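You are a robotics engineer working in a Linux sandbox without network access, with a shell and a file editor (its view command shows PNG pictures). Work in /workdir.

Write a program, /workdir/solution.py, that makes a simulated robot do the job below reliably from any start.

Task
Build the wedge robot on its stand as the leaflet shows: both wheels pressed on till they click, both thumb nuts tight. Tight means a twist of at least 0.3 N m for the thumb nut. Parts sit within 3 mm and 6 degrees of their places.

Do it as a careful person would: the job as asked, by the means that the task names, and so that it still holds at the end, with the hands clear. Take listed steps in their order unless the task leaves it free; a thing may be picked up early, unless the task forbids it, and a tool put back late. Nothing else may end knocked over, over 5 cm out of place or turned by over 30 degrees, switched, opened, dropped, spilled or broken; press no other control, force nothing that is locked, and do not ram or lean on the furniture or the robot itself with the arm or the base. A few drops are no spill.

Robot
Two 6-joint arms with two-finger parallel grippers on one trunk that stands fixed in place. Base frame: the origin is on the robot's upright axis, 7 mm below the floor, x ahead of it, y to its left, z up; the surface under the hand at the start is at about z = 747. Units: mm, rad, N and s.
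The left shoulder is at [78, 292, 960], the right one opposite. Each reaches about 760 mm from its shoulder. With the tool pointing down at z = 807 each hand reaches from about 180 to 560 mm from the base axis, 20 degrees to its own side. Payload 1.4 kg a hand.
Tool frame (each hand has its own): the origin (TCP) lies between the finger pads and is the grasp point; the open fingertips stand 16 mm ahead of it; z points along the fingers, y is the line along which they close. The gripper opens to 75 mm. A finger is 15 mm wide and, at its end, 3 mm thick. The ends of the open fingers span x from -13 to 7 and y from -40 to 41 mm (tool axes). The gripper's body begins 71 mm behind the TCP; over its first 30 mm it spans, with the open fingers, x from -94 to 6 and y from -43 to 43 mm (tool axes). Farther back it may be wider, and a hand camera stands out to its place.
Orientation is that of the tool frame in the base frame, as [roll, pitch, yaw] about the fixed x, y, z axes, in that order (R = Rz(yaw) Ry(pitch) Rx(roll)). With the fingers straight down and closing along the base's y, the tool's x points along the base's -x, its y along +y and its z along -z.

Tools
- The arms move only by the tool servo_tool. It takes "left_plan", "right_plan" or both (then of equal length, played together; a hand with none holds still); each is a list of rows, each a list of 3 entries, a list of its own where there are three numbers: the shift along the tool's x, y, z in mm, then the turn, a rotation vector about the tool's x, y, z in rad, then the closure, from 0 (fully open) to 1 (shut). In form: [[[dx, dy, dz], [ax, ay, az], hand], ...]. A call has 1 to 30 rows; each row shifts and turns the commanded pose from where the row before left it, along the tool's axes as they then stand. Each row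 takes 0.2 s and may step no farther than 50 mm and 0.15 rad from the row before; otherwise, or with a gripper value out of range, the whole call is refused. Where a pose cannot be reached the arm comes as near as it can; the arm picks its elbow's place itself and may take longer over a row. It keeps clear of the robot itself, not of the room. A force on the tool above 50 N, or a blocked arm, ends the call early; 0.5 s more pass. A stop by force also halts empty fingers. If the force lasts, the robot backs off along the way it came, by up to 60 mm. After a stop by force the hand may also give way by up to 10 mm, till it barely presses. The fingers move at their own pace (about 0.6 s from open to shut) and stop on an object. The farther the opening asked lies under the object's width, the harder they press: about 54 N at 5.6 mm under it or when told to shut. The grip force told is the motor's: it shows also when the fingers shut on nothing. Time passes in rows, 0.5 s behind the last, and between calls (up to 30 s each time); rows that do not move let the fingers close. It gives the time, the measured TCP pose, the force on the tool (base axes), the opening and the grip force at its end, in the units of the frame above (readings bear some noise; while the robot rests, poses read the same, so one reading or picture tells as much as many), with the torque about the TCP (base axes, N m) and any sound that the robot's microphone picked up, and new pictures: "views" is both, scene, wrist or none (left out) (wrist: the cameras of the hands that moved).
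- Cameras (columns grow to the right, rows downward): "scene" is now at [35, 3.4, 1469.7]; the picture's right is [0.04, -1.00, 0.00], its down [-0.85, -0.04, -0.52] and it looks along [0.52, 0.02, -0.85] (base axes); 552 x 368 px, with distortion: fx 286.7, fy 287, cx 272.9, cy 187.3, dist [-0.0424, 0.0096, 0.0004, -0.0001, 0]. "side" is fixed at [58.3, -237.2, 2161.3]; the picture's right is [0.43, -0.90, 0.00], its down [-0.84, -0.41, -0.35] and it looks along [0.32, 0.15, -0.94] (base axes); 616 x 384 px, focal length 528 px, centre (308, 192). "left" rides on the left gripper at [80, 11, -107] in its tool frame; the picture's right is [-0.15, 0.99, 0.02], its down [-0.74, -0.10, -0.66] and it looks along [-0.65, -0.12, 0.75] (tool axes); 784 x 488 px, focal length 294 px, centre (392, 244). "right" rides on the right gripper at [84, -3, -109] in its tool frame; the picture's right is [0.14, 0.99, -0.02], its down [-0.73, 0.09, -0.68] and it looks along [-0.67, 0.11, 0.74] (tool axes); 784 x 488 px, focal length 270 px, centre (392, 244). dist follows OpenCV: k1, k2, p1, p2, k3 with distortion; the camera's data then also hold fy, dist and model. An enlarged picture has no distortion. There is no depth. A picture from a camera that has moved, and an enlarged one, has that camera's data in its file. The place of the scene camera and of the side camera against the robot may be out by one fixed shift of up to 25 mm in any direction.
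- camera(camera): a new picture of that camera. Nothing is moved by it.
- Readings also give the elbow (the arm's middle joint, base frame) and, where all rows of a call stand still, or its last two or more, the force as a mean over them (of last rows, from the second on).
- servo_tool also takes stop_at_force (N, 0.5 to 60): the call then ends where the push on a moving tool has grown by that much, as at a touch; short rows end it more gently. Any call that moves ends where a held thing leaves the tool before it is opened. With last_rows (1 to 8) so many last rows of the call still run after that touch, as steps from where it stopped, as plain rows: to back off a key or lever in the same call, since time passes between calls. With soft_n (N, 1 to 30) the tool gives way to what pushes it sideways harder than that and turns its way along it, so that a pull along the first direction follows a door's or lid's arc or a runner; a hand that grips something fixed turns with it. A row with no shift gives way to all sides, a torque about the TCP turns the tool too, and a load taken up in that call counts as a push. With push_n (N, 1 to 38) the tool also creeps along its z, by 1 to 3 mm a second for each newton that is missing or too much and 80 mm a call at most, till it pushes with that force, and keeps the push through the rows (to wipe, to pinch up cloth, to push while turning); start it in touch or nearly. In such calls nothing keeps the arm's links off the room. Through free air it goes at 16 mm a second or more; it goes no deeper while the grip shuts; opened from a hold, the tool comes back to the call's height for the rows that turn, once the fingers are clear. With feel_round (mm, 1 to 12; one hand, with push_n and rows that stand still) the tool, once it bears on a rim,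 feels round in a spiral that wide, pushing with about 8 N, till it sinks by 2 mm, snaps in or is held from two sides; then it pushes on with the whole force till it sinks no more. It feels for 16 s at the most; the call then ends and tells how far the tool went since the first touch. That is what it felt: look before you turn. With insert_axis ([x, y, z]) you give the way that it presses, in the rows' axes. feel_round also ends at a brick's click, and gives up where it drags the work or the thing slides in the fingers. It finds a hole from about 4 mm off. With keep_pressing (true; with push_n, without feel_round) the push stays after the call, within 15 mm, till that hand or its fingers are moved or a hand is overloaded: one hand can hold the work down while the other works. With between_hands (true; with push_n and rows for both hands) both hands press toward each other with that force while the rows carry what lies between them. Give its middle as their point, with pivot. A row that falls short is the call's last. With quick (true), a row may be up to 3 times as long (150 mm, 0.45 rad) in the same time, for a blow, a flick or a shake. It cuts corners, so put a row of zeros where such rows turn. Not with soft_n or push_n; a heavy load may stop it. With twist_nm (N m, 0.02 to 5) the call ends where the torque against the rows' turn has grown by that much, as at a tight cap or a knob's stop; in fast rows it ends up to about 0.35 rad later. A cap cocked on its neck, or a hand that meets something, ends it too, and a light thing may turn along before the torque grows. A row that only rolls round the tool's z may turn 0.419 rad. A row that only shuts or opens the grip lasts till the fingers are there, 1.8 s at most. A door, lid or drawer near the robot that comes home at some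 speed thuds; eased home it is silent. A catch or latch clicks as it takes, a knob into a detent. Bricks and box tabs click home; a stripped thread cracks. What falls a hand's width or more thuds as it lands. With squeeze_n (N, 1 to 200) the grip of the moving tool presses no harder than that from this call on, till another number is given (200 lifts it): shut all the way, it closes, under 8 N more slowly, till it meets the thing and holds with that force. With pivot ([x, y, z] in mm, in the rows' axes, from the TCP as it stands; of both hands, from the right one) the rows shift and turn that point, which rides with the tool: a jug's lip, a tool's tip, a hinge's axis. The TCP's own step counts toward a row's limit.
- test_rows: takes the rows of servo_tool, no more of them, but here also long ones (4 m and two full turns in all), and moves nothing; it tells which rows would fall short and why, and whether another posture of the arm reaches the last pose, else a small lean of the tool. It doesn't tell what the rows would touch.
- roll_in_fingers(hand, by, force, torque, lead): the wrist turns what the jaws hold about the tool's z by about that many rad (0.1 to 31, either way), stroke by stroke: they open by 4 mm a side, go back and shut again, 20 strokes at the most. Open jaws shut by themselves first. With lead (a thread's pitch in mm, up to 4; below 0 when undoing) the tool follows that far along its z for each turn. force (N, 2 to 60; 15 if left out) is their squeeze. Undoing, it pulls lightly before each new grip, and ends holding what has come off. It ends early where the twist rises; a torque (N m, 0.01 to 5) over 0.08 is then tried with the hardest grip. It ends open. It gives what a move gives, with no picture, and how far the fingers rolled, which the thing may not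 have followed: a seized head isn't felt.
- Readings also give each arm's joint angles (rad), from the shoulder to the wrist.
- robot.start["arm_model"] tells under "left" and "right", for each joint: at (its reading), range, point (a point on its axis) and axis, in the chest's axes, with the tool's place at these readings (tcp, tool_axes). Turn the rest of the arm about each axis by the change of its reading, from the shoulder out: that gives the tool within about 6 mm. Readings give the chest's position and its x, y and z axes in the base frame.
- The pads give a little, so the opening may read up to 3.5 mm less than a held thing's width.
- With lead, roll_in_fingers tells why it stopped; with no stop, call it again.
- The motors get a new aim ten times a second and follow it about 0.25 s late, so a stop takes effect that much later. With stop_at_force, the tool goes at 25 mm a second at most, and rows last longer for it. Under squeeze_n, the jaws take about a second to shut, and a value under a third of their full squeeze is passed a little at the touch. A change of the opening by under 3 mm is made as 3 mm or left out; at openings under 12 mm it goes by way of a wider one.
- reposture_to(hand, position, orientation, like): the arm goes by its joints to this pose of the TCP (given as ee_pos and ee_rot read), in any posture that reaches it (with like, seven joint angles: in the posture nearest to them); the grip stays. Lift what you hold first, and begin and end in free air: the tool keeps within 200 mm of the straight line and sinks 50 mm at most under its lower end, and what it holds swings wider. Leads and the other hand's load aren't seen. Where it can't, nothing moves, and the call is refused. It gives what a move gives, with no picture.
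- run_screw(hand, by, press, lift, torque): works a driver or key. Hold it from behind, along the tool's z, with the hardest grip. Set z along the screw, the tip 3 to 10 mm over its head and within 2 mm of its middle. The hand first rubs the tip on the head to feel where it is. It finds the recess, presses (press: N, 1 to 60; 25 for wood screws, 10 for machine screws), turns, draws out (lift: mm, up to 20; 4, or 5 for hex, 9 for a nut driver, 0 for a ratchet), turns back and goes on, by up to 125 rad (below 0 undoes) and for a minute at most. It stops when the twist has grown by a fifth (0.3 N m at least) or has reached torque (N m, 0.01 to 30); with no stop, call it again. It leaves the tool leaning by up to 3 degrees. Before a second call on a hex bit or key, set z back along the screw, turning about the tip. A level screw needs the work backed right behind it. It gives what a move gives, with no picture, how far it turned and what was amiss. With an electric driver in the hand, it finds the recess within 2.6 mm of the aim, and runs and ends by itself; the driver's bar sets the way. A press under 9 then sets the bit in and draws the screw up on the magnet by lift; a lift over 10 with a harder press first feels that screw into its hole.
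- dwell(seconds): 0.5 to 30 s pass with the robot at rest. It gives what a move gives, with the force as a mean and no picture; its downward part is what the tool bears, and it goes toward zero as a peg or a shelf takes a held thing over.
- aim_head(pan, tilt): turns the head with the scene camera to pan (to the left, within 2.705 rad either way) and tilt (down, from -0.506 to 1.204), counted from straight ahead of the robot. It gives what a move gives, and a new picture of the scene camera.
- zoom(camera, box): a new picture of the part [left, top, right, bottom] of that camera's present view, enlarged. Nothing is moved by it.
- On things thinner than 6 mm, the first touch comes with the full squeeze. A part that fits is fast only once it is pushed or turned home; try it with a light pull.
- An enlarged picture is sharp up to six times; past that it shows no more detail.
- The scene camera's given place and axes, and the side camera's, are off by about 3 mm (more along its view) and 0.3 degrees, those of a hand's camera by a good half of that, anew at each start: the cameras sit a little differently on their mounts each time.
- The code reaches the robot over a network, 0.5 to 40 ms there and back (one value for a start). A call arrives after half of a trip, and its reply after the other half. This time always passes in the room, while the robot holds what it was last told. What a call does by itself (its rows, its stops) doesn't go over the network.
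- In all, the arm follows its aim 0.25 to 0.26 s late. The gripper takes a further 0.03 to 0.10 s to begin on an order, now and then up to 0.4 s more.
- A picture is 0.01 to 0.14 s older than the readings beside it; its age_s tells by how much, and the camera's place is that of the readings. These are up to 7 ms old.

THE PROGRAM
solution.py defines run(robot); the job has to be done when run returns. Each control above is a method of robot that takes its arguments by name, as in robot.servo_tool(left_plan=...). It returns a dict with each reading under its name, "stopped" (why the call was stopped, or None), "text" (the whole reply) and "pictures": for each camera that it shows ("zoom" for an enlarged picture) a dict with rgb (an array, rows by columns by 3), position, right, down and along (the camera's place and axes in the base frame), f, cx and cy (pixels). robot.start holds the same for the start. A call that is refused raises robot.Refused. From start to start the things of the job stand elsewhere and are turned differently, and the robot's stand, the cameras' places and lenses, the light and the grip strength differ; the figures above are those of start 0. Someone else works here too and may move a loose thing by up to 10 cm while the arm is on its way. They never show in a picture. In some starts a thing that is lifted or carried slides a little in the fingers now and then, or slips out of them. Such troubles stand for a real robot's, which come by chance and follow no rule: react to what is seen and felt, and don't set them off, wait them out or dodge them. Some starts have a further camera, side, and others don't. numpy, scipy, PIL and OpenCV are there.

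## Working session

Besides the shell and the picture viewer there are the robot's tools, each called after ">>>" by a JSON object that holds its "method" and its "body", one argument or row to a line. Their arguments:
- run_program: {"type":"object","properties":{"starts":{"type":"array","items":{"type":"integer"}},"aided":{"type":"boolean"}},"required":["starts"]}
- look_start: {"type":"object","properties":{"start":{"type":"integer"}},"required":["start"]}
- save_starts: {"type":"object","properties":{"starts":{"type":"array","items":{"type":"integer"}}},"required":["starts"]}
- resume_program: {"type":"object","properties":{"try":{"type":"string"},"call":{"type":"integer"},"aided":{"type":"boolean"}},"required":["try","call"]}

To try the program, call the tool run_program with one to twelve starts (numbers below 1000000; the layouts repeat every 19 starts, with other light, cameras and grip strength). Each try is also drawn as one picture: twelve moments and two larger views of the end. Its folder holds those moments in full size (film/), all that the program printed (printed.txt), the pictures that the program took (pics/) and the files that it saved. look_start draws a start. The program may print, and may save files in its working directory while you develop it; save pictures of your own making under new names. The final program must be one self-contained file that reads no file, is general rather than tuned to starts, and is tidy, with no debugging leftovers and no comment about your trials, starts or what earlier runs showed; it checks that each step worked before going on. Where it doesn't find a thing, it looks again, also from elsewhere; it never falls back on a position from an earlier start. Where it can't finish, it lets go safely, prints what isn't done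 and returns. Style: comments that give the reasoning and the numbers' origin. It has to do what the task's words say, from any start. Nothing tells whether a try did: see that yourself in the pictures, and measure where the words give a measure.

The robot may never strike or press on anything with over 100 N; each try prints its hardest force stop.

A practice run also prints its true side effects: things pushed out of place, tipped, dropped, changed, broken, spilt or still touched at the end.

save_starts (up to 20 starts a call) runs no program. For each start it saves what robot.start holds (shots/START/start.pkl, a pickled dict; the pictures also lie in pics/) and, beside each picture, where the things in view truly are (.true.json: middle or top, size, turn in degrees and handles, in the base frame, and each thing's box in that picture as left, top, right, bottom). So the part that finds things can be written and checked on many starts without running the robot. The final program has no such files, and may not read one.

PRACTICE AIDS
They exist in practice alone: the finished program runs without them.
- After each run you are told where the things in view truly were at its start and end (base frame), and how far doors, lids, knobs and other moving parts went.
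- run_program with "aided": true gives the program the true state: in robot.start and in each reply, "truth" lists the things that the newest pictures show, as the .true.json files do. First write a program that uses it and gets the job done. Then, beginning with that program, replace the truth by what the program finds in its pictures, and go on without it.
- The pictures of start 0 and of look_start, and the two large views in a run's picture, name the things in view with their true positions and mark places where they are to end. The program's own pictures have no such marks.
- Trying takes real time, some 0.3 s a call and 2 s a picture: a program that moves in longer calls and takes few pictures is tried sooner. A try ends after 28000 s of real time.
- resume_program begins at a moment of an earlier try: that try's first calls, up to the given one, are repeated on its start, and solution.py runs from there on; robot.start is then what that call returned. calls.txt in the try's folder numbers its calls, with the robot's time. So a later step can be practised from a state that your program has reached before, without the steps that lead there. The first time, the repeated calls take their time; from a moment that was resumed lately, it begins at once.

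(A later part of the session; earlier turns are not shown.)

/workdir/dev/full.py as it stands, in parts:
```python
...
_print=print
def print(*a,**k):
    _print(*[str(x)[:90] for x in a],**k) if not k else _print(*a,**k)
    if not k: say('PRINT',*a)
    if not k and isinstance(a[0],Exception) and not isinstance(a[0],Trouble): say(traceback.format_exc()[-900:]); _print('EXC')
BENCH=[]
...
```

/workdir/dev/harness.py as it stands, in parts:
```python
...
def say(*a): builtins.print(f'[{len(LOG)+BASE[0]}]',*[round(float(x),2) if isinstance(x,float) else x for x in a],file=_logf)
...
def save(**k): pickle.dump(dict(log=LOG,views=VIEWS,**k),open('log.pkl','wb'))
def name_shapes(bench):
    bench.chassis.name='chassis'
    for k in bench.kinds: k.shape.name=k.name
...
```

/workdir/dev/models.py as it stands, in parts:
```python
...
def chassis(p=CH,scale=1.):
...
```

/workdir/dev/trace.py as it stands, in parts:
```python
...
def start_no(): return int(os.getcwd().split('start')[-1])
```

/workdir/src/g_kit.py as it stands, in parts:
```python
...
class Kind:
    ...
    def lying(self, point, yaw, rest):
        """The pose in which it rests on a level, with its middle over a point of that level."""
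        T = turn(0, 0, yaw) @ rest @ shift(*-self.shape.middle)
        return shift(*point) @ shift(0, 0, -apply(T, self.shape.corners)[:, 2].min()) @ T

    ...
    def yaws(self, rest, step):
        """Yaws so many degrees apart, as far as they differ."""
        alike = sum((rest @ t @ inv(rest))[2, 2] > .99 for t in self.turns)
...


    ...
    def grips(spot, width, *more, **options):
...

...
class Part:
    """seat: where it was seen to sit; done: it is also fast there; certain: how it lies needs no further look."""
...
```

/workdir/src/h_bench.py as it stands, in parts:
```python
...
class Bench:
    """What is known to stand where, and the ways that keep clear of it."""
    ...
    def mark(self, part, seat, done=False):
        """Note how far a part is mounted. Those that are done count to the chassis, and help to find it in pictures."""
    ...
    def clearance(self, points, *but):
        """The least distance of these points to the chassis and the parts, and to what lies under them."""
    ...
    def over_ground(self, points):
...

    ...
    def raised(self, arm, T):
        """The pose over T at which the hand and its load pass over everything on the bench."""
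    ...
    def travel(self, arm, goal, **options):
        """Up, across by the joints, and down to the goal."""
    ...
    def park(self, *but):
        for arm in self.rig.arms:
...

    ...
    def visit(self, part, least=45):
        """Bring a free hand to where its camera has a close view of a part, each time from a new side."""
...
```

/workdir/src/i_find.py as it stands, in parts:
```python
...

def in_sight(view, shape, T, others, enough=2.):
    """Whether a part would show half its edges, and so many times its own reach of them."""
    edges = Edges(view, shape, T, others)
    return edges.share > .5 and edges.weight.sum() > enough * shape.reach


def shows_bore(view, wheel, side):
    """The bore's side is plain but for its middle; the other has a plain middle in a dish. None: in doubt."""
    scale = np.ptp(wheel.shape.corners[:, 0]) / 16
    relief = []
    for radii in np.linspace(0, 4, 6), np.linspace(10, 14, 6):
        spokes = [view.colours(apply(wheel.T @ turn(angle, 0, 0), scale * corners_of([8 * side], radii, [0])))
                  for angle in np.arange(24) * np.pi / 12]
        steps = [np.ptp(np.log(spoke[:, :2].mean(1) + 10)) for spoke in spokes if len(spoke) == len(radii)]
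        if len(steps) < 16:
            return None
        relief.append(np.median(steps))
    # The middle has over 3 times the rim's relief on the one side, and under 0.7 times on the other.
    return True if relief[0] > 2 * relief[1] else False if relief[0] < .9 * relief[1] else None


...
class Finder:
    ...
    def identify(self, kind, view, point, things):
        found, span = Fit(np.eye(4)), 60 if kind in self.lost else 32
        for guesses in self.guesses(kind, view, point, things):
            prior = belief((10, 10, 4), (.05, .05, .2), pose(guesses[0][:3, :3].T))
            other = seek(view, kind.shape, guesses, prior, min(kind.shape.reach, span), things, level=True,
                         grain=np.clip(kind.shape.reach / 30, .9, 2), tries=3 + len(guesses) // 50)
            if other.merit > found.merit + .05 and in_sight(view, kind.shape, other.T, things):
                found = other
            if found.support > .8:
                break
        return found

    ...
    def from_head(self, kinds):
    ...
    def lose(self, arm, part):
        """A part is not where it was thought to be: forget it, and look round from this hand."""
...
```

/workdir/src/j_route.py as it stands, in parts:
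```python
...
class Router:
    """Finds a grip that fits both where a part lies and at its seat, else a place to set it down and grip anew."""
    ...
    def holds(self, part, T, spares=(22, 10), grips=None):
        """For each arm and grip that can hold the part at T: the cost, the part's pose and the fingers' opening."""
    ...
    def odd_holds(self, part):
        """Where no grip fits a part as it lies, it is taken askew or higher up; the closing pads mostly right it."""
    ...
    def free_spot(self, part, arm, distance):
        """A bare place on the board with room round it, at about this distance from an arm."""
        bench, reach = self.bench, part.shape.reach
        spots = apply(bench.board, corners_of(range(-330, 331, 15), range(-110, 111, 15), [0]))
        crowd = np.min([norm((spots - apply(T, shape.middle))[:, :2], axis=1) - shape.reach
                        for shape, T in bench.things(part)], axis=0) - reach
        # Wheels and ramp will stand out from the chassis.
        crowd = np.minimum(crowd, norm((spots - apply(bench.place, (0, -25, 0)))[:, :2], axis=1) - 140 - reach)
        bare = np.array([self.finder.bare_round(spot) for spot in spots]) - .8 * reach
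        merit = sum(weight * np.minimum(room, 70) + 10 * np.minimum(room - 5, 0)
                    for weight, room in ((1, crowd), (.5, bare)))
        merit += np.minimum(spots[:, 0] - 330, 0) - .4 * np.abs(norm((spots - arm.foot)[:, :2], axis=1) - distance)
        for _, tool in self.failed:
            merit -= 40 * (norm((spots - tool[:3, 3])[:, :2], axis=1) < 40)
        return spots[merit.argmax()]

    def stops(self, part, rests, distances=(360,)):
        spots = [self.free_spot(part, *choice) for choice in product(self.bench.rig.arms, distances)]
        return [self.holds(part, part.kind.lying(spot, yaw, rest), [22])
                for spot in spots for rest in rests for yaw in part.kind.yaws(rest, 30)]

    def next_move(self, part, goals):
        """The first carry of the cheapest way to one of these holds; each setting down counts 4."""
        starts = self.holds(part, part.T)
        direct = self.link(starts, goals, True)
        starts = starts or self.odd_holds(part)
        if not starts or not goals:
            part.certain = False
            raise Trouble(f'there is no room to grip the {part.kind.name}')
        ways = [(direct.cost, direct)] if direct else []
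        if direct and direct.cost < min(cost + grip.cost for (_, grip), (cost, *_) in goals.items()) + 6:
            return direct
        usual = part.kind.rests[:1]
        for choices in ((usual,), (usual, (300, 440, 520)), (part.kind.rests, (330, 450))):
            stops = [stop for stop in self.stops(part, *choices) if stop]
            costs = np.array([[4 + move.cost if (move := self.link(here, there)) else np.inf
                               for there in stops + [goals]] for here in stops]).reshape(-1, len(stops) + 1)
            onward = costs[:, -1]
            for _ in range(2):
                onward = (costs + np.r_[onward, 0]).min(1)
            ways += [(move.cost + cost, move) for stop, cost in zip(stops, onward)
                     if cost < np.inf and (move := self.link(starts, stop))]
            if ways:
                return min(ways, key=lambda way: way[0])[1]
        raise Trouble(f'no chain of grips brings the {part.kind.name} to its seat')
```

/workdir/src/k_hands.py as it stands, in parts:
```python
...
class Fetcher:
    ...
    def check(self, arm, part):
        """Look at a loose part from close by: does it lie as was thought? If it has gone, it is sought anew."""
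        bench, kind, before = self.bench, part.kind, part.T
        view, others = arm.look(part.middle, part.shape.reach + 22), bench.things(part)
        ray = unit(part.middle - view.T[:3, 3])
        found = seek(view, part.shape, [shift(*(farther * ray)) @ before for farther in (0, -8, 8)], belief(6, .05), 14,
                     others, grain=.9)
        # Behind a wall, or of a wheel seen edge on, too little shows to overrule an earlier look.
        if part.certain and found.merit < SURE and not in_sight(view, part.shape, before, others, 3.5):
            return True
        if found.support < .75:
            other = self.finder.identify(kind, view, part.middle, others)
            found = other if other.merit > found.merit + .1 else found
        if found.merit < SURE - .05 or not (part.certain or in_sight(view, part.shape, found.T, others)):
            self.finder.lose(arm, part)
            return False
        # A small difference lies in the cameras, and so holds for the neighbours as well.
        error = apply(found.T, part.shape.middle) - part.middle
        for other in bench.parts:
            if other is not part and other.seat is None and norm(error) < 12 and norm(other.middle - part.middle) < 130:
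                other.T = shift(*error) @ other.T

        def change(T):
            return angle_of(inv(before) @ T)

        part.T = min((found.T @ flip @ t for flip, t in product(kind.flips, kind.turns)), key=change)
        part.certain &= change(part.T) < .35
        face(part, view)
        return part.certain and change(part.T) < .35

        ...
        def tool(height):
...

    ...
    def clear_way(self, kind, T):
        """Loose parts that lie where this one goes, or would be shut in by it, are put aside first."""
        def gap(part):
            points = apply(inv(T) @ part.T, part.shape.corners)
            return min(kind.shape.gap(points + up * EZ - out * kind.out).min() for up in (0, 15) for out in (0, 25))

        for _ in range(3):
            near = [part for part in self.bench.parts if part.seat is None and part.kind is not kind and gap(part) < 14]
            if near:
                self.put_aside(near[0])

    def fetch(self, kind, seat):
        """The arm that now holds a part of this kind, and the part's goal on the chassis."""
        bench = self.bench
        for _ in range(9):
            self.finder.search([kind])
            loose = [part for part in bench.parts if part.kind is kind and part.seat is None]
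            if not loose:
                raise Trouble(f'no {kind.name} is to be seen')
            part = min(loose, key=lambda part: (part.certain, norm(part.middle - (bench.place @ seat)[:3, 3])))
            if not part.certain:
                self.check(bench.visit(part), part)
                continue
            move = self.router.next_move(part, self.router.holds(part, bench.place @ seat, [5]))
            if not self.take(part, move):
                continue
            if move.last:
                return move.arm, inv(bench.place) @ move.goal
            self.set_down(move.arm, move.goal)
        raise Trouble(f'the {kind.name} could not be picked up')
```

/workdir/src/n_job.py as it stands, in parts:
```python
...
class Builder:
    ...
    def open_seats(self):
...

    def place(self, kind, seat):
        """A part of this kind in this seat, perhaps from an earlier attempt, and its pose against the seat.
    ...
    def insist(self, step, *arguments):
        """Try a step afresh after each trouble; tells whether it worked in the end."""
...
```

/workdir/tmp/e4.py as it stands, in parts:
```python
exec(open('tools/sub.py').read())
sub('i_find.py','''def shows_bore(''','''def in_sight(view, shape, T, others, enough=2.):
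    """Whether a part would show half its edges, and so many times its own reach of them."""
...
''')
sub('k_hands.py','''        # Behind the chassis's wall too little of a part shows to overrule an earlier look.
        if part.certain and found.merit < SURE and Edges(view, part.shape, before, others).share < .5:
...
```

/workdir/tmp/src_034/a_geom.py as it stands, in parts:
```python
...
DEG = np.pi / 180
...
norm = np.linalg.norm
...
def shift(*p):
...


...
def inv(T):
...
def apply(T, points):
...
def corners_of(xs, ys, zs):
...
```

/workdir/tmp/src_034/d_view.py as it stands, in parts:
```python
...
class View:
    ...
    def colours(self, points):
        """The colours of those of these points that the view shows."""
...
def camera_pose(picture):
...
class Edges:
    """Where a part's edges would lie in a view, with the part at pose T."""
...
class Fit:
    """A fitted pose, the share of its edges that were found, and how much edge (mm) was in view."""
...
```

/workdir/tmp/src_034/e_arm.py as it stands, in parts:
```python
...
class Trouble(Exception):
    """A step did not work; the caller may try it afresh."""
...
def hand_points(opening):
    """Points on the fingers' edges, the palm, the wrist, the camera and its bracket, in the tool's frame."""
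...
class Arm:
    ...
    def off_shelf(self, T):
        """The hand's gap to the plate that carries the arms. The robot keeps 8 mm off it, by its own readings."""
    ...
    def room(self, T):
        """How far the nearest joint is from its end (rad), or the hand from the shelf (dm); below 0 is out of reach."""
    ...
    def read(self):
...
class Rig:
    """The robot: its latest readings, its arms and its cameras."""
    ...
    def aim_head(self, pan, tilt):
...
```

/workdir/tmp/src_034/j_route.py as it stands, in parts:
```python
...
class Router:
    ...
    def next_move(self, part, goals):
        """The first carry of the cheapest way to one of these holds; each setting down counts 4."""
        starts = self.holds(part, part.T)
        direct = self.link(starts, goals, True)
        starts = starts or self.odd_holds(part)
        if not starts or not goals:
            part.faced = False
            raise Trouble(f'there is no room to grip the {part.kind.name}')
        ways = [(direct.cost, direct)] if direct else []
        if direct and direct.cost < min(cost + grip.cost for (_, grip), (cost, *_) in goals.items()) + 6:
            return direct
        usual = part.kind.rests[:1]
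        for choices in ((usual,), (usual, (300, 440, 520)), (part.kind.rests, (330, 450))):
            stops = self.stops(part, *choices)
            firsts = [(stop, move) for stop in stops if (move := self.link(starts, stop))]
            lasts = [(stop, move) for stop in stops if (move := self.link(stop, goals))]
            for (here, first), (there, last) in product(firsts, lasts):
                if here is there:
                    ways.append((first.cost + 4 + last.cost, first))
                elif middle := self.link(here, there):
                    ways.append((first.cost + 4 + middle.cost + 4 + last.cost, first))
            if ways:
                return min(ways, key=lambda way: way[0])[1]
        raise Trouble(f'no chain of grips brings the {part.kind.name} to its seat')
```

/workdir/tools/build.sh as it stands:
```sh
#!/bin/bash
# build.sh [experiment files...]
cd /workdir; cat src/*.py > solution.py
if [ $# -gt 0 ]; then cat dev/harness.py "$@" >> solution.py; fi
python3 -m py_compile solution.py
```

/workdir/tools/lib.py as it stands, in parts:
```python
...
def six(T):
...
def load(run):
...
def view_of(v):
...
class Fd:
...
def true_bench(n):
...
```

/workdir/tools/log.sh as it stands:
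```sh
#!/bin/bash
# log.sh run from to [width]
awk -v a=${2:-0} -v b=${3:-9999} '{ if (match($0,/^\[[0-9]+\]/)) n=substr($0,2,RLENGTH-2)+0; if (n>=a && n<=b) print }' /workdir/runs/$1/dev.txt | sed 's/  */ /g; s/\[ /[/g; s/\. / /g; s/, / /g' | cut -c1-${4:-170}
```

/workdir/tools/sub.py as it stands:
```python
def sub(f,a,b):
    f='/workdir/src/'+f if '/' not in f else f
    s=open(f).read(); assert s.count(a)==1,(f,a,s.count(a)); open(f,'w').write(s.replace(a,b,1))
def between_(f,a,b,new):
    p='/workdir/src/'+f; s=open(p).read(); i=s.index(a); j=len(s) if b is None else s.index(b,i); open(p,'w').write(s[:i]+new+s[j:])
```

```bash
cd /workdir && grep -H "DROP ramp" runs/03[345]*/dev.txt | cut -c1-110; sed -n 522,528p runs/035_start5/calls.txt | cut -c1-100; cat > dev/again.py <<'EOF'
# resume from a dev run's log: AGAIN = {start: (run, call, lost kind)}
def run(robot):
    try:
        name,call,lost=AGAIN[start_no()]; D=pickle.load(open(f'/workdir/runs/{name}/log.pkl','rb')); BASE[0]=call
        class F: start=D['start']
        rig=Rig(F); rig.robot=robot; e=D['log'][call-1]; rig.state=e['state']
        for a,d in zip(rig.arms,D['arms']): a.__dict__.update(d); a.aim=e['aim'][a.side]; a.closure=1-min(a.width,75)/75
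        rig.aim_head(0,1.05); v=[v for v in D['views'] if v['camera']=='scene' and v['n']>50][0]
        rig.scene_fix=v['T']@inv(camera_pose(rig.lenses['scene']))
        s=D['scale']; b=Bench(rig,s,D['board']@shift(0,10*s,20*s)); name_shapes(b); BENCH.append(b); K={k.name:k for k in b.kinds}
        arm=max(rig.arms,key=lambda a:a.closure); P=Part(K[lost],arm.tool@inv(K[lost].grips[0].T)); P.T[2,3]=b.place[2,3]; P.certain=True; T0=arm.tool
        for k in b.kinds[:b.kinds.index(K[lost])]:
            for seat in k.seats: p=Part(k,b.place@seat); b.parts.append(p); b.mark(p,seat,True)
        B=Builder(b); B.fetcher.finder.from_head([k for k in b.kinds if k is not K[lost]]); b.parts.append(P)
        arm.closure=0; b.travel(arm,b.raised(arm,shift(0,0,20)@T0)); B.fetcher.finder.lose(arm,P)
        for job in B.open_seats()[:1]: print(job[0].name,B.insist(B.mount,*job))
        b.park()
    except (Exception,Halt): say(traceback.format_exc()[-700:]); _print('CRASH',traceback.format_exc()[-200:])
    finally: save(scale=D['scale'])
EOF
echo "AGAIN={5:('035_start5',525,'ramp'),9:('035_start9',233,'wheel')}" > dev/again_at.py; tools/build.sh dev/trace.py dev/full.py dev/again.py dev/again_at.py
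```

```text
runs/034_start4/dev.txt:[704] DROP ramp 114 ramp[380, 121, 768] y-130 t7 chassis-rel tcp [-111.  -73.  100.]
runs/034_start4/dev.txt:[719] DROP ramp 73 ramp[329, 74, 759] y-96 t0 chassis-rel tcp [-65. -86. 101.]
runs/034_start9/dev.txt:[657] DROP ramp 8 ramp[299, -15, 760] y-69 t174 chassis-rel tcp [  -1. -104.   84.]
runs/035_start12/dev.txt:[494] DROP ramp 117 ramp[372, 141, 765] y14 t0 chassis-rel tcp [-94.  -9. 103.]
runs/035_start12/dev.txt:[511] DROP ramp 112 ramp[358, 148, 769] y4 t34 chassis-rel tcp [-101.  -24.  105.]
runs/035_start2/dev.txt:[529] DROP ramp 39 ramp[356, -35, 808] y-50 t28 chassis-rel tcp [-19. -74.  99.]
runs/035_start2/dev.txt:[553] DROP ramp 87 ramp[319, 20, 788] y-72 t23 chassis-rel tcp [-44. -59. 106.]
runs/035_start5/dev.txt:[525] DROP ramp 11 ramp[209, 24, 768] y-98 t180 chassis-rel tcp [ -0. -80.  88.]
522 1080.4 s servo_tool
523 1081.5 s servo_tool
524 1082.8 s servo_tool
525 1082.8 s zoom
526 1083.8 s servo_tool
527 1085.5 s servo_tool
528 1086.8 s servo_tool
```

>>> {"method": "resume_program", "body": {
  "try": "035_start5",
  "call": 525,
  "aided": true
}}

```text
start 5: the program ran to its end; ended at 1690 s after 211 calls; force stops 0; side effects: none; picture: runs/036_start5/film.png
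truly, at the start (base frame, mm): gear motor middle [380.0, 129.0, 763.0], turned -14.0 degrees; gear motor middle [309.0, -121.0, 763.0], turned 108.0 degrees; battery pack middle [261.0, 269.0, 763.0], turned 111.0 degrees; radio receiver middle [231.0, 113.0, 762.0], turned -89.0 degrees; front ramp middle [498.0, 330.0, 768.0], turned 153.0 degrees; top plate middle [430.0, -307.0, 763.0], turned 57.0 degrees; robot wheel middle [279.0, 211.0, 776.0], turned -14.0 degrees; robot wheel middle [232.0, -173.0, 776.0], turned 173.0 degrees; thumb nut middle [273.0, -133.0, 760.0], turned 81.0 degrees; thumb nut middle [312.0, -387.0, 751.0], turned 95.0 degrees; robot chassis middle [356.0, 7.0, 793.0], turned -97.0 degrees; wedge work board middle [347.0, 8.0, 761.0], turned -97.0 degrees; wedge robot leaflet middle [660.0, 62.0, 877.0], turned -89.0 degrees
truly, at the end (base frame, mm): gear motor middle [393.0, 53.0, 787.0], turned 58.0 degrees; gear motor middle [382.0, -47.0, 787.0], turned 171.0 degrees; battery pack middle [342.0, 30.0, 786.0], turned 84.0 degrees; radio receiver middle [335.0, -30.0, 785.0], turned -96.0 degrees; front ramp middle [209.0, 24.0, 768.0], turned -98.0 degrees; top plate middle [430.0, -307.0, 763.0], turned 57.0 degrees; robot wheel middle [396.0, 80.0, 787.0], turned -6.0 degrees; robot wheel middle [378.0, -74.0, 787.0], turned 173.0 degrees; thumb nut middle [271.0, -133.0, 760.0], turned 81.0 degrees; thumb nut middle [312.0, -387.0, 751.0], turned 95.0 degrees
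the ramp could not be picked up
the ramp could not be picked up
the ramp could not be picked up
the ramp could not be picked up
the ramp could not be picked up
the ramp could not be picked up
the ramp could not be picked up
the ramp could not be picked up
the ramp could not be picked up
ramp False
```

```bash
cd /workdir && tools/log.sh 036_start5 0 560 150 | head -50
```

```text
[530] on_board [-0.3 7.7 19.4 0.1 0.1 0.8] board [346.3 18.5 753.9 -0.2 0.1 -95.5] chas 0.71/3039 chas 0.80/1789 plate[430 -307 763] y57 t0 
[537] identify plate 1.00/1173 [437 -300 766.]
[537] add plate@[439 -295 764.]
[538] identify nut 1.00/204 [318 -370 766.]
[538] add nut@[323 -379 752.]
[539] identify nut 0.98/209 [273 -125 766.]
[539] add nut@[274 -125 761.]
[543] identify ramp 0.76/467 [330 22 766.]
[543] add ramp@[287 71 812.]
[544] visit ramp@[287 71 812.] left [278 62 865.]
[545] identify ramp 0.67/895 [287 71 812.]
[545] check False ramp@[313 22 775.] certain True ramp 0.88/327
[545] odd_holds 9
[545] next_move ramp@[313 22 775.] left cost 6.3 w 61 open 75 lean -15 last False to [344 318 784.]
[548] check True ramp@[317 19 768.] certain True ramp 0.78/349
[548] take False width 75.1
[548] odd_holds 9
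[548] next_move ramp@[317 19 768.] left cost 8.8 w 61 open 75 lean -15 last False to [344 318 784.]
[550] check True ramp@[318 18 760.] certain True ramp 0.85/133
[550] take False width 75.1
[550] odd_holds 9
[550] next_move ramp@[318 18 760.] left cost 10.7 w 61 open 75 lean -15 last False to [344 318 784.]
[552] identify ramp 0.74/582 [318 18 760.]
[552] check True ramp@[319 19 759.] certain True ramp 0.81/208
[552] take False width 75.1
[552] odd_holds 9
[552] next_move ramp@[319 19 759.] left cost 13.8 w 61 open 75 lean -15 last False to [344 318 784.]
[554] check True ramp@[319 19 759.] certain True ramp 0.85/133
[554] take False width 75.1
[554] odd_holds 9
[554] next_move ramp@[319 19 759.] left cost 16.2 w 61 open 75 lean -15 last False to [344 318 784.]
[556] identify ramp 0.74/562 [319 19 759.]
[556] check True ramp@[317 3 757.] certain True ramp 0.82/334
[556] take False width 75.1
[556] odd_holds 9
[556] next_move ramp@[317 3 757.] left cost 11.3 w 61 open 75 lean 40 last False to [394 318 784.]
[558] check True ramp@[303 3 750.] certain True ramp 0.84/97
[558] take False width 75.1
[558] odd_holds 8
[558] next_move ramp@[303 3 750.] left cost 13.3 w 61 open 75 lean 40 last False to [394 318 784.]
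[560] check True ramp@[311 -9 761.] certain True ramp 0.91/114
[560] take False width 75.1
[560] odd_holds 33
[560] next_move ramp@[311 -9 761.] left cost 4.3 w 61 open 75 lean 10 last False to [394 318 784.]
```

```bash
cd /workdir && cat > tmp/t.py <<'EOF'
exec(open('/workdir/tools/lib.py').read())
P=np.array([(x,y,z) for x in np.r_[-60:-15:10,20:61:10] for y,z in ((-45,-26),(-25,-20),(0,-6))])
for r in sorted(glob.glob('runs/02[6-9]*')+glob.glob('runs/03[0456]*')):
    if not os.path.exists(r+'/log.pkl'): continue
    D=load(r); out=[]
    for v in D['views']:
        f=[f for f in v['fits'] if f[0]=='ramp' and f[3]>450]
        if not f or 'file' not in v: continue
        f=max(f,key=lambda f:f[2])
        if f[2]<.63: continue
        V=view_of(v); c=V.colours(apply(v['T']@f[1],P*D['scale']))
        if len(c): out.append(f"{v['camera'][0]}{f[2]*100:.0f}:{np.percentile(np.ptp(c,axis=1)/(c.max(1)+30),60)*100:.0f}")
    print(r[5:],' '.join(out[:16 if r[5:8]>='034' else 4]))
EOF
timeout 500 python3 tmp/t.py
```

```text
028_start0 s94:14 l94:15 l92:13 l81:13
028_start1 s87:3
028_start10 s92:3
028_start11 s91:3 l92:3 l87:4 l91:4
028_start12 s89:3 l96:2 l93:1 l94:1
028_start13 s91:1 l93:1 l82:1 l83:1
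028_start14 s86:13 l94:10 l91:9 l90:11
028_start15 s90:6 l93:6 l96:6 l97:6
030_start1 s87:3 l97:2 l90:3 l91:3
030_start10 s91:3 l93:5 l93:6 l95:6
030_start16 s95:5 l95:11 l79:10 r81:10
030_start17 s89:13 l94:6 l92:6 l95:6
034_start2 s93:7
034_start3 s95:3
034_start4 s93:5 l93:11 l89:11 l94:11 l95:10 l97:12 l92:12 l91:10 r94:6 r77:6 l84:20 r83:5 l80:20 r86:5 l81:20 r90:5
034_start9 s83:3 l90:12 s78:4 s78:4 s82:4 s78:3 s77:4 s78:3 s77:4
035_start12 s89:3 l94:2 l94:4 l95:4 l92:4 l86:2 l95:2 l91:2 l87:1 r81:7 l86:1 r84:7 l86:1 r86:8 l90:1 r88:8
035_start2 s93:7 l91:8 r89:7 l85:8 l91:8 r84:8 l93:7 l94:7 l93:7 l96:7 l91:7 l93:7 l92:7
035_start5 s88:2 l84:3 l85:4 l83:5 l94:4 l67:37 l65:12
035_start9 s82:3
036_start5 l76:54 l67:55 l74:57 l74:56
```

```bash
cd /workdir && cat > tmp/e5.py <<'EOF'
exec(open('tools/sub.py').read())
between_('i_find.py','def in_sight(','def shows_bore(','''def in_sight(view, shape, T, others, enough):
    """Whether a part would show half its edges, and so many times its own reach of them."""
    edges = Edges(view, shape, T, others)
    return edges.share > .5 and edges.weight.sum() > enough * shape.reach


def plausible(view, kind, T, others):
    """A part that is mostly hidden fits anywhere, and the ramp's long straight edges also fit the chassis."""
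    if kind.name == 'ramp':
        colours = view.colours(apply(T, corners_of(np.r_[-60:-19:10, 20:61:10], (-40, -20), [-23])))
        # Steel has a saturation under 0.2, the chassis one over 0.5.
        if not len(colours) or np.median(np.ptp(colours, axis=1) / (colours.max(1) + 30)) > .3:
            return False
    return in_sight(view, kind.shape, T, others, 2)


''')
sub('i_find.py','in_sight(view, kind.shape, other.T, things)','plausible(view, kind, other.T, things)')
sub('k_hands.py','''        # Behind a wall, or''','''        if not plausible(view, kind, found.T, others):
            found = Fit(before)
        # Behind a wall, or''')
sub('k_hands.py',' or not (part.certain or in_sight(view, part.shape, found.T, others)):',':')
sub('k_hands.py','''        raise Trouble(f'the {kind.name} could not be picked up')''','''        if part in bench.parts:
            part.certain = False
            self.finder.lose(bench.visit(part), part)
        raise Trouble(f'the {kind.name} could not be picked up')''')
EOF
python3 tmp/e5.py; awk 'length>120' src/*.py; tools/build.sh dev/trace.py dev/full.py dev/again.py dev/again_at.py
```

```text
(no output)
```

>>> {"method": "resume_program", "body": {
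  "try": "035_start5",
  "call": 525,
  "aided": true
}}

```text
start 5: the program ran to its end; ended at 1858 s after 72 calls; force stops 0; side effects: none; picture: runs/037_start5/film.png
truly, at the start (base frame, mm): gear motor middle [380.0, 129.0, 763.0], turned -14.0 degrees; gear motor middle [309.0, -121.0, 763.0], turned 108.0 degrees; battery pack middle [261.0, 269.0, 763.0], turned 111.0 degrees; radio receiver middle [231.0, 113.0, 762.0], turned -89.0 degrees; front ramp middle [498.0, 330.0, 768.0], turned 153.0 degrees; top plate middle [430.0, -307.0, 763.0], turned 57.0 degrees; robot wheel middle [279.0, 211.0, 776.0], turned -14.0 degrees; robot wheel middle [232.0, -173.0, 776.0], turned 173.0 degrees; thumb nut middle [273.0, -133.0, 760.0], turned 81.0 degrees; thumb nut middle [312.0, -387.0, 751.0], turned 95.0 degrees; robot chassis middle [356.0, 7.0, 793.0], turned -97.0 degrees; wedge work board middle [347.0, 8.0, 761.0], turned -97.0 degrees; wedge robot leaflet middle [660.0, 62.0, 877.0], turned -89.0 degrees
truly, at the end (base frame, mm): gear motor middle [393.0, 53.0, 787.0], turned 58.0 degrees; gear motor middle [382.0, -47.0, 787.0], turned 171.0 degrees; battery pack middle [342.0, 30.0, 786.0], turned 84.0 degrees; radio receiver middle [335.0, -30.0, 785.0], turned -96.0 degrees; front ramp middle [209.0, 24.0, 768.0], turned -98.0 degrees; top plate middle [430.0, -307.0, 763.0], turned 57.0 degrees; robot wheel middle [396.0, 80.0, 787.0], turned -6.0 degrees; robot wheel middle [378.0, -74.0, 787.0], turned 173.0 degrees; thumb nut middle [271.0, -133.0, 760.0], turned 81.0 degrees; thumb nut middle [312.0, -387.0, 751.0], turned 95.0 degrees
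no chain of grips brings the ramp to its seat
no chain of grips brings the ramp to its seat
no chain of grips brings the ramp to its seat
no chain of grips brings the ramp to its seat
no chain of grips brings the ramp to its seat
no chain of grips brings the ramp to its seat
no chain of grips brings the ramp to its seat
no chain of grips brings the ramp to its seat
no chain of grips brings the ramp to its seat
ramp False
```

>>> {"method": "resume_program", "body": {
  "try": "035_start9",
  "call": 233,
  "aided": true
}}

```text
start 9: the program ran to its end; ended at 796 s after 110 calls; force stops 0; side effects: none; picture: runs/038_start9/film.png
truly, at the start (base frame, mm): gear motor middle [397.0, 171.0, 755.0], turned 172.0 degrees; gear motor middle [495.0, -101.0, 755.0], turned -89.0 degrees; battery pack middle [270.0, 273.0, 754.0], turned -177.0 degrees; radio receiver middle [407.0, 321.0, 753.0], turned -166.0 degrees; front ramp middle [489.0, 243.0, 760.0], turned -78.0 degrees; top plate middle [600.0, -307.0, 754.0], turned -68.0 degrees; robot wheel middle [319.0, 184.0, 767.0], turned 130.0 degrees; robot wheel middle [398.0, -175.0, 767.0], turned -153.0 degrees; thumb nut middle [304.0, -71.0, 746.0], turned 53.0 degrees; thumb nut middle [364.0, -147.0, 751.0], turned 115.0 degrees; robot chassis middle [465.0, 20.0, 784.0], turned -76.0 degrees; wedge work board middle [456.0, 17.0, 753.0], turned -76.0 degrees
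truly, at the end (base frame, mm): gear motor middle [486.0, 77.0, 778.0], turned 106.0 degrees; gear motor middle [510.0, -22.0, 778.0], turned -77.0 degrees; battery pack middle [270.0, 273.0, 754.0], turned -177.0 degrees; radio receiver middle [407.0, 321.0, 753.0], turned -166.0 degrees; front ramp middle [489.0, 242.0, 760.0], turned -78.0 degrees; top plate middle [600.0, -307.0, 754.0], turned -68.0 degrees; robot wheel middle [417.0, -285.0, 767.0], turned 180.0 degrees; robot wheel middle [479.0, 104.0, 778.0], turned -166.0 degrees; thumb nut middle [303.0, -71.0, 746.0], turned 52.0 degrees; thumb nut middle [364.0, -147.0, 751.0], turned 115.0 degrees
the wheel is not seen in the hand; it is set down as it was gripped
wheel True
```

```bash
cd /workdir && tools/log.sh 037_start5 540 620 110 | awk '{printf "%s; ",$0}'; echo; tools/log.sh 038_start9 260 330 130 | grep -v "gauge\|inspect" | awk '{printf "%s; ",$0}'
```

```text
[543] identify ramp 0.00/0 [329 22 766.]; [544] identify ramp 0.00/0 [393 58 766.]; [545] identify ramp 0.50/678 [335 60 766.]; [546] identify ramp 0.00/0 [384 -52 766.]; [547] identify ramp 0.00/0 [395 -21 766.]; [548] identify ramp 0.00/0 [339 14 766.]; [549] identify ramp 0.00/0 [343 51 766.]; [550] identify ramp 0.00/0 [341 -31 766.]; [551] identify ramp 0.00/0 [290 4 766.]; [552] identify ramp 0.00/0 [293 46 766.]; [553] identify ramp 0.00/0 [313 -68 766.]; [554] visit ramp@[273 10 758.] left [297 28 877.]; [556] identify ramp 0.00/0 [332 21 766.]; [557] identify ramp 0.00/0 [383 -39 766.]; [558] identify ramp 0.00/0 [393 77 766.]; [559] identify ramp 0.00/0 [331 63 766.]; [560] identify ramp 0.00/0 [323 94 766.]; [561] identify ramp 0.00/0 [338 34 766.]; [562] identify ramp 0.00/0 [341 -22 766.]; [563] identify ramp 0.00/0 [342 70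 766.]; [564] identify ramp 0.00/0 [297 57 766.]; [565] identify ramp 0.64/833 [290 12 766.]; [565] add ramp@[228 11 807.]; [567] visit ramp@[228 11 807.] right [223 11 887.]; [568] identify ramp 0.97/857 [228 11 807.]; [568] check False ramp@[207 31 770.] certain True ramp 0.97/857; [568] odd_holds 3; [568] PRINT no chain of grips brings the ramp to its seat; [571] odd_holds 3; [571] PRINT no chain of grips brings the ramp to its seat; [574] odd_holds 3; [574] PRINT no chain of grips brings the ramp to its seat; [577] odd_holds 3; [577] PRINT no chain of grips brings the ramp to its seat; [580] odd_holds 3; [580] PRINT no chain of grips brings the ramp to its seat; [583] odd_holds 3; [583] PRINT no chain of grips brings the ramp to its seat; [586] odd_holds 3; [586] PRINT no chain of grips brings the ramp to its seat; [589] odd_holds 3; [589] PRINT no chain of grips brings the ramp to its seat; [592] odd_holds 3; [592] PRINT no chain of grips brings the ramp to its seat; [595] PRINT ramp False; 
[262] visit wheel@[474 92 765.] left [415 91 871.]; [264] identify wheel 0.71/54 [542 64 758.]; [265] identify wheel 0.47/55 [409 83 758.]; [266] identify wheel 0.00/0 [494 43 758.]; [267] identify wheel 0.77/56 [542 95 758.]; [268] identify wheel 0.19/226 [441 89 758.]; [269] identify wheel 0.26/48 [571 52 758.]; [277] identify wheel 1.00/210 [407 -291 758.]; [277] add wheel@[413 -283 769.]; [278] visit wheel@[483 36 792.] right [478 0 833.]; [279] check True wheel@[482 37 789.] certain True whee 0.85/277; [280] visit wheel@[413 -283 769.] right [407 -327 798.]; [281] check True wheel@[411 -285 768.] certain True whee 0.94/268; [281] odd_holds 2; [281] next_move wheel@[482 37 789.] right cost 9.5 w 47 open 52 lean -30 last False to [453 -196 769.]; [284] check True wheel@[482 37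 789.] certain True whee 0.33/52; [289] take True width 47.8; [292] PRINT the wheel is not seen in the hand; it is set down as it was gripped; [297] clings False whee 0.73/58; [298] set_down ; [298] next_move wheel@[454 -195 769.] right cost 4.6 w 47 open 69 lean -0 last True to [469 107 780.]; [300] check True wheel@[457 -199 769.] certain True whee 0.99/226; [304] take True width 45.7; [327] clings False whee 0.84/104; 
```

```bash
cd /workdir && cat > tmp/t.py <<'EOF'
exec(open('/workdir/tools/lib.py').read())
D=load('037_start5'); v=[v for v in D['views'] if v['n']==568][0]; T=v['T']@max([f for f in v['fits'] if f[3]>600],key=lambda f:f[2])[1]
D5=pickle.load(open('runs/035_start5/log.pkl','rb'))
b0=true_bench(5); s=D5['scale']; b=Bench(b0.rig,s,D5['board']@shift(0,10*s,20*s)); K={k.name:k for k in b.kinds}
for a,d in zip(b.rig.arms,D5['arms']): a.__dict__.update(d)
b.parts=[Part(K[p.kind.name],p.T) for p in b0.parts]
R=Router(b,Fd()); p=[p for p in b.parts if p.kind.name=='ramp'][0]; k=p.kind
for q in b.parts:
    if q.kind.name in('motor','wheel','receiver','battery'):
        s=[s for s in q.kind.seats if not any(o.seat is s for o in b.parts)][0]; b.mark(q,s,True)
p.T=T; print(six(T),T[2,:3],b.over_ground(apply(T,p.shape.corners)))
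lean=lambda T:round(np.arcsin(-T[2,0])/DEG)
for g in k.grips:
    tool=T@g.T
    if tool[2,2]<-.6: print(round(g.width),lean(tool),(tool[:3,2]*10).round(),[round(min(a.room(tool),a.room(shift(0,0,25)@tool)),2) for a in b.rig.arms],[round(a.off_shelf(shift(0,0,25)@tool)) for a in b.rig.arms],np.round(b.clearance(apply(tool,hand_points(60)),p),1))
for (a,g),h in R.odd_holds(p).items(): print(a.side,g.width,lean(h[1]@g.T),lean(T@g.T),h[0])
EOF
python3 tmp/t.py | sed 's/np.float64//g'
```

```text
[ 182.03   34.2   755.9   119.18 -133.38   -2.  ] [-0.    0.03 -1.  ] 1.012749722235526
48 -40 [ 0.  6. -8.] [(-0.35), (-0.68)] [-34, -35] [-18.8  16.7]
48 -30 [ 0.  5. -9.] [(-0.34), (-0.67)] [-34, -34] [-18.2  17.4]
48 -20 [ 0.  3. -9.] [(-0.32), (-0.67)] [-32, -32] [-17.3  17.4]
48 -10 [ -0.   2. -10.] [(-0.3), (-0.69)] [-30, -31] [-16.   17.4]
48 0 [ -0.   0. -10.] [(-0.28), (-0.72)] [-28, -29] [-14.4  17.5]
48 10 [ -0.  -2. -10.] [(-0.25), (-0.75)] [-20, -26] [-12.5  17.5]
48 20 [-1. -3. -9.] [(-0.22), (-0.79)] [-15, -23] [-10.4  17.6]
48 30 [-1. -5. -9.] [(-0.16), (-0.83)] [-12, -26] [-8.2 17.7]
48 40 [-1. -6. -8.] [(-0.14), (-0.87)] [-11, -39] [-5.9 17.7]
48 50 [-1. -8. -6.] [(-0.11), (-0.91)] [-10, -30] [-3.7 16.7]
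48 -40 [-1. -6. -8.] [(-0.19), (-0.56)] [-14, 24] [-0.2 16.8]
48 -30 [-1. -5. -9.] [(-0.22), (-0.25)] [-16, 14] [-1.2 17.4]
48 -20 [-1. -3. -9.] [(-0.26), (-0.01)] [-18, -1] [-2.3 17.4]
48 -10 [ -0.  -2. -10.] [(-0.32), (-0.03)] [-21, -3] [-3.5 17.4]
48 0 [ -0.   0. -10.] [(-0.39), (-0.05)] [-25, -5] [-4.8 17.5]
48 10 [ -0.   2. -10.] [(-0.46), (-0.07)] [-27, -7] [-6.1 17.5]
48 20 [ 0.  3. -9.] [(-0.54), (-0.08)] [-29, -8] [-7.4 17.6]
48 30 [ 0.  5. -9.] [(-0.62), (-0.1)] [-34, -10] [-8.7 17.7]
48 40 [ 0.  6. -8.] [(-0.71), (-0.11)] [-54, -11] [-9.8 17.7]
48 50 [ 1.  8. -6.] [(-0.79), (-0.13)] [-70, -12] [-10.9  16.6]
right 48.37428803401088 -16 -30 5.329514679204517
right 48.37428803401088 -6 -20 6.6544296979288005
right 48.37428803401088 4 -10 8.592166895223688
```

```bash
cd /workdir && sed -i '/^for g in k.grips:/,$d' tmp/t.py && cat >> tmp/t.py <<'EOF'
goals=R.holds(p,b.place@k.seats[0],[5]); print([(a.side[0],round(g.width),lean(h[1]@g.T)) for (a,g),h in goals.items()])
print([R.free_spot(p,a,d).round() for a in b.rig.arms for d in (330,450)])
for i in range(6):
    t=time.time(); m=R.next_move(p,goals)
    print(m.arm.side,round(m.cost,1),round(m.grip.width),'lean',[round(np.arcsin(-(T@m.grip.T)[2,0])/DEG) for T in(m.start,m.goal)],m.last,six(m.goal).round(),round(time.time()-t))
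    if m.last: break
    p.T=m.goal
EOF
python3 tmp/t.py 2>&1 | tail -8| sed 's/np.float64//g'
```

```text
[array([387., 346., 754.]), array([477., 338., 754.]), array([338., 306., 754.]), array([338., 306., 754.])]
Traceback (most recent call last):
  File "/workdir/tmp/t.py", line 16, in <module>
    t=time.time(); m=R.next_move(p,goals)
                     ~~~~~~~~~~~^^^^^^^^^
  File "/workdir/src/j_route.py", line 111, in next_move
    raise Trouble(f'no chain of grips brings the {part.kind.name} to its seat')
Trouble: no chain of grips brings the ramp to its seat
```

```bash
cd /workdir && cat > tmp/e6.py <<'EOF'
exec(open('tools/sub.py').read())
sub('j_route.py','''        merit += np.minimum(spots[:, 0] - 330, 0) - .4 * np.abs(norm((spots - arm.foot)[:, :2], axis=1) - distance)
''','''        out = norm((spots - arm.foot)[:, :2], axis=1)
        merit += np.minimum(spots[:, 0] - 330, 0) - .4 * np.abs(out - distance) + 30 * np.minimum(550 - out, 0)
''')
sub('j_route.py','''        return [self.holds(part, part.kind.lying(spot, yaw, rest), [22])
                for spot in spots for rest in rests for yaw in part.kind.yaws(rest, 30)]
''','''        poses = [part.kind.lying(spot, yaw, rest) for spot in spots for rest in rests
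                 for yaw in part.kind.yaws(rest, 30)]
        return [holds for T in poses if self.bench.clearance(apply(T, part.shape.at), part)[0] > 5
                and (holds := self.holds(part, T, [22]))]
''')
sub('j_route.py','stops = [stop for stop in self.stops(part, *choices) if stop]','stops = self.stops(part, *choices)')
sub('j_route.py','for _ in range(2):\n                onward','for _ in range(3):\n                onward')
EOF
python3 tmp/e6.py; python3 tmp/t.py 2>&1 | tail -8| sed 's/np.float64//g'; sed -n 1,160p src/b_shape.py
```

```text
[ 182.03   34.2   755.9   119.18 -133.38   -2.  ] [-0.    0.03 -1.  ] 1.012749722235526
[('l', 13, 0), ('r', 13, 0), ('l', 61, -30), ('l', 61, -25), ('l', 61, -20), ('l', 61, -15), ('l', 61, -10), ('l', 61, -5), ('l', 61, 0), ('l', 61, 5), ('l', 61, 10), ('l', 61, 15), ('l', 61, 20), ('l', 61, 25), ('l', 61, 30), ('l', 61, 35), ('l', 61, 40), ('l', 61, 45), ('l', 61, 50), ('r', 61, -15), ('r', 61, -10), ('r', 61, -5), ('r', 61, 0), ('r', 61, 5), ('r', 61, 10), ('r', 61, 15), ('r', 61, 20), ('r', 61, 25), ('r', 61, 30), ('r', 61, 35), ('r', 61, 40), ('r', 61, 45), ('r', 61, 50)]
[array([387., 346., 754.]), array([477., 338., 754.]), array([ 256., -244.,  754.]), array([ 256., -244.,  754.])]
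right 9.8 48 lean [-16, -30] False [ 231. -244.  754.  127. -127.   -0.] 7
left 8.5 48 lean [40, -50] False [412. 331. 822.  69.  69. -69.] 7
left 8.3 61 lean [-50, 40] True [295.  24. 801.  -0.  -0. -95.] 0

# ------------------------------------------------------------ edge models

# A tone is a mix of R, G and B that is higher inside an edge than outside it,
# whatever lies behind (wood, table, chassis, fingers). ANY takes any contrast.
ANY = (0, 0, 0)
BLUE = (-.8, 0, .8)
GREEN = (-.6, 1.2, -.6)
RED = (.7, -1, .3)
YELLOW = (.4, .4, -.8)
LIGHT = (.58, .58, .58)
DARK = (-.58, -.58, -.58)
CORNER, MARK, ROUND = 0, 1, 2


class Shape:
    """A part as points along its edges, and as convex solids that hide things.

    A CORNER joins two faces and may be rounded off, a MARK lies on a face or in
    a hollow, and a ROUND edge is a cylinder's outline, which moves with the eye.
    """

    def __init__(self, step=2.0):
        self.step = step
        self.rows = []
        self.solids = []
        self.hulls = []
        self.repeats = []

    def add(self, at, along, face1, face2, out, kind, radius=0., tone=ANY, weight=1.):
        count = len(at)
        columns = (at, along, face1, face2, out, tone, (kind, radius, weight))
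        self.rows.append(np.stack([np.broadcast_to(np.asarray(c, float), (count, 3)) for c in columns], 1))

    def line(self, a, b, face1, face2, out, kind, **style):
        a, b = np.asarray(a, float), np.asarray(b, float)
        count = max(1, int(norm(b - a) / self.step + .137))
        at = a + np.outer((np.arange(count) + .5) / count, b - a)
        self.add(at, unit(b - a), face1, face2, out, kind, **style)

    def solid(self, corners, slack=.12):
        corners = np.asarray(corners, float)
        planes = np.unique(np.round(ConvexHull(corners).equations, 5), axis=0)
        planes[:, 3] += slack
        self.solids.append(planes)
        self.hulls.append(corners)

    def prism(self, outline, lo, hi, frame=np.eye(4), stands=False, hides=True, **style):
        """An anticlockwise outline drawn along z. If it stands on a face, its foot is a hollow edge."""
        R = frame[:3, :3]
        foot, top = (apply(frame, [(x, y, z) for x, y in outline]) for z in (lo, hi))
        sides = unit(np.cross(np.roll(foot, -1, 0) - foot, R[:, 2]))
        for i, side in enumerate(sides):
            j = (i + 1) % len(foot)
            self.line(top[i], top[j], side, R[:, 2], side, CORNER, **style)
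            self.line(foot[j], top[j], side, sides[j], side, CORNER, **style)
            if stands:
                self.line(foot[i], foot[j], side, R[:, 2], side - R[:, 2], MARK,
                          tone=style.get('tone', ANY), weight=.5)
            else:
                self.line(foot[i], foot[j], side, -R[:, 2], side, CORNER, **style)
        if hides:
            self.solid(np.vstack([foot, top]), .12 + .42 * style.get('radius', 0))

    def box(self, xs, ys, zs, **style):
        (x0, x1), (y0, y1) = sorted(xs), sorted(ys)
        self.prism([(x0, y0), (x1, y0), (x1, y1), (x0, y1)], *zs, **style)

    def loop(self, radii, z, frame, facing, kind, **style):
        """A closed curve round z, on a face that looks up (facing 1) or down (-1)."""
        R = frame[:3, :3]
        if np.isscalar(radii):
            radii = np.full(max(14, 2 * int(np.pi * radii / self.step + .137)), radii)
        angles = np.arange(len(radii)) * 2 * np.pi / len(radii)
        at = apply(frame, np.c_[radii * np.cos(angles), radii * np.sin(angles), 0 * angles + z])
        along = unit(np.roll(at, -1, 0) - np.roll(at, 1, 0))
        out = np.cross(along, R[:, 2])
        self.add(at, along, out if kind == CORNER else facing * R[:, 2], facing * R[:, 2], out, kind, **style)

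    def cylinder(self, r, lo, hi, frame=np.eye(4), ends=(-1, 1), radius=0., **style):
        axis = frame[:3, 2]
        a, b = apply(frame, [(0, 0, lo + radius), (0, 0, hi - radius)])
        for sense in (1, -1):
            self.line(a, b, axis, axis, sense * axis, ROUND, radius=r, **style)
        for end in ends:
            self.loop(r, hi if end > 0 else lo, frame, end, CORNER, radius=radius, **style)
        self.drum(r, lo, hi, frame, .12 + .42 * radius)

    def drum(self, r, lo, hi, frame=np.eye(4), slack=.12):
        angles = np.arange(20) * np.pi / 10
        self.solid(apply(frame, [(r * np.cos(a), r * np.sin(a), z) for a in angles for z in (lo, hi)]), slack)

    def patch(self, outline, z, trim=0., **style):
        """Paint on a face that looks up; trim leaves its rounded corners out."""
        corners = np.array([(x, y, z) for x, y in outline], float)
        for a, b in zip(corners, np.roll(corners, -1, 0)):
            along = unit(b - a)
            self.line(a + trim * along, b - trim * along, EZ, EZ, np.cross(along, EZ), MARK, **style)

    def include(self, other, T, weight=1.):
        """Add a finished shape at a pose."""
        table = other.table.copy()
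        table[:, :5] = table[:, :5] @ T[:3, :3].T
        table[:, 0] += T[:3, 3]
        table[:, 6, 2] *= weight * other.step / self.step
        self.rows.append(table)
        self.solids += [planes @ inv(T) for planes in other.solids]
        self.hulls += [apply(T, corners) for corners in other.hulls]

    def finish(self, scale=1.):
        self.table = np.concatenate(self.rows) if self.rows else np.zeros((0, 7, 3))
        self.at, self.along, self.face1, self.face2, self.out, self.tone = self.table[:, :6].transpose(1, 0, 2)
        self.kind, self.radius, self.weight = self.table[:, 6].T
        self.at *= scale
        self.radius *= scale
        self.solids = [planes * (1, 1, 1, scale) for planes in self.solids]
        self.hulls = [corners * scale for corners in self.hulls]
        self.corners = np.vstack(self.hulls)
        self.middle = (self.corners.min(0) + self.corners.max(0)) / 2
        self.reach = norm(self.corners - self.middle, axis=1).max()
        return self

    def hides(self, points, eye):
        """Which of these points the solids hide from the eye (all in the part's frame)."""
        hidden = np.zeros(len(points), bool)
        for planes in self.solids:
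            near = points @ planes[:, :3].T + planes[:, 3]
            far = planes[:, :3] @ eye + planes[:, 3]
            cross = near / np.where(near == far, 1e-9, near - far)
            enter = np.where(near > far, cross, 0).max(1)
            leave = np.where(near < far, cross, 1).min(1)
            hidden |= (np.maximum(enter, 0) < np.minimum(leave, 1)) & ~((near > 0) & (far > 0)).any(1)
        return hidden

    def gap(self, points):
        """About how far these points (part's frame) are outside the part."""
        return np.min([(points @ planes[:, :3].T + planes[:, 3]).max(1) for planes in self.solids], axis=0)

    def seen_from(self, eye):
        """The visible edge points: place, direction, outward side, tone, weight and number."""
        look = unit(eye - self.at)
        open1, open2 = rowdot(look, self.face1), rowdot(look, self.face2)
        corner, mark, round_ = (self.kind == k for k in (CORNER, MARK, ROUND))
        outline = corner & (open1 * open2 <= 0)
        crease = corner & (open1 > 0) & (open2 > 0)
        bisector = self.face1 + self.face2
        across = unit(np.cross(self.along, look))
        out = np.where(outline[:, None], across * np.sign(rowdot(across, bisector))[:, None], self.out)
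        out[crease] = unit(bisector[crease])
        out[round_] = unit(np.cross(self.out[round_], look[round_]))
        # A rounded corner is a thin cylinder set in from the sharp one.
        inset = corner[:, None] * bisector / (1.001 + rowdot(self.face1, self.face2))[:, None]
        at = self.at + self.radius[:, None] * (out - inset)
        # Gloss on a rounded crease blurs its place, so such creases count less.
        weight = self.weight / np.where(crease, 1 + (2.5 * self.radius) ** 2, 1)
        keep = np.flatnonzero(outline | crease | round_ | (mark & (open1 > .1) & (open2 > .1)))
        keep = keep[~self.hides(at[keep] + .2 * look[keep], eye)]
        tone = self.tone * ~crease[:, None]
        return at[keep], self.along[keep], out[keep], tone[keep], weight[keep], keep
```

```bash
cd /workdir && tools/build.sh dev/trace.py dev/full.py dev/again.py dev/again_at.py
```

```text
(no output)
```

>>> {"method": "resume_program", "body": {
  "try": "035_start5",
  "call": 525,
  "aided": true
}}

```text
start 5: the program ran to its end; ended at 3430 s after 153 calls; force stops 0; side effects: none; picture: runs/039_start5/film.png
truly, at the start (base frame, mm): gear motor middle [380.0, 129.0, 763.0], turned -14.0 degrees; gear motor middle [309.0, -121.0, 763.0], turned 108.0 degrees; battery pack middle [261.0, 269.0, 763.0], turned 111.0 degrees; radio receiver middle [231.0, 113.0, 762.0], turned -89.0 degrees; front ramp middle [498.0, 330.0, 768.0], turned 153.0 degrees; top plate middle [430.0, -307.0, 763.0], turned 57.0 degrees; robot wheel middle [279.0, 211.0, 776.0], turned -14.0 degrees; robot wheel middle [232.0, -173.0, 776.0], turned 173.0 degrees; thumb nut middle [273.0, -133.0, 760.0], turned 81.0 degrees; thumb nut middle [312.0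, -387.0, 751.0], turned 95.0 degrees; robot chassis middle [356.0, 7.0, 793.0], turned -97.0 degrees; wedge work board middle [347.0, 8.0, 761.0], turned -97.0 degrees; wedge robot leaflet middle [660.0, 62.0, 877.0], turned -89.0 degrees
truly, at the end (base frame, mm): gear motor middle [393.0, 53.0, 787.0], turned 58.0 degrees; gear motor middle [382.0, -47.0, 787.0], turned 171.0 degrees; battery pack middle [342.0, 30.0, 786.0], turned 84.0 degrees; radio receiver middle [335.0, -30.0, 785.0], turned -96.0 degrees; front ramp middle [209.0, 24.0, 768.0], turned -98.0 degrees; top plate middle [430.0, -307.0, 763.0], turned 57.0 degrees; robot wheel middle [396.0, 80.0, 787.0], turned -6.0 degrees; robot wheel middle [378.0, -74.0, 787.0], turned 173.0 degrees; thumb nut middle [271.0, -133.0, 760.0], turned 81.0 degrees; thumb nut middle [312.0, -387.0, 751.0], turned 95.0 degrees; robot chassis middle [355.0, 7.0, 793.0], turned -96.0 degrees; wedge work board middle [347.0, 8.0, 761.0], turned -97.0 degrees; wedge robot leaflet middle [660.0, 62.0, 877.0], turned -89.0 degrees
the ramp could not be picked up
CRASH 434, in _logged
    if len(LOG)>LIMIT[0] or time.time()-T_START>LIMIT[1]: say('HALT'); raise Halt()
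                                                                       ^^^^^^^^^^^^
<run_path>.Halt
```

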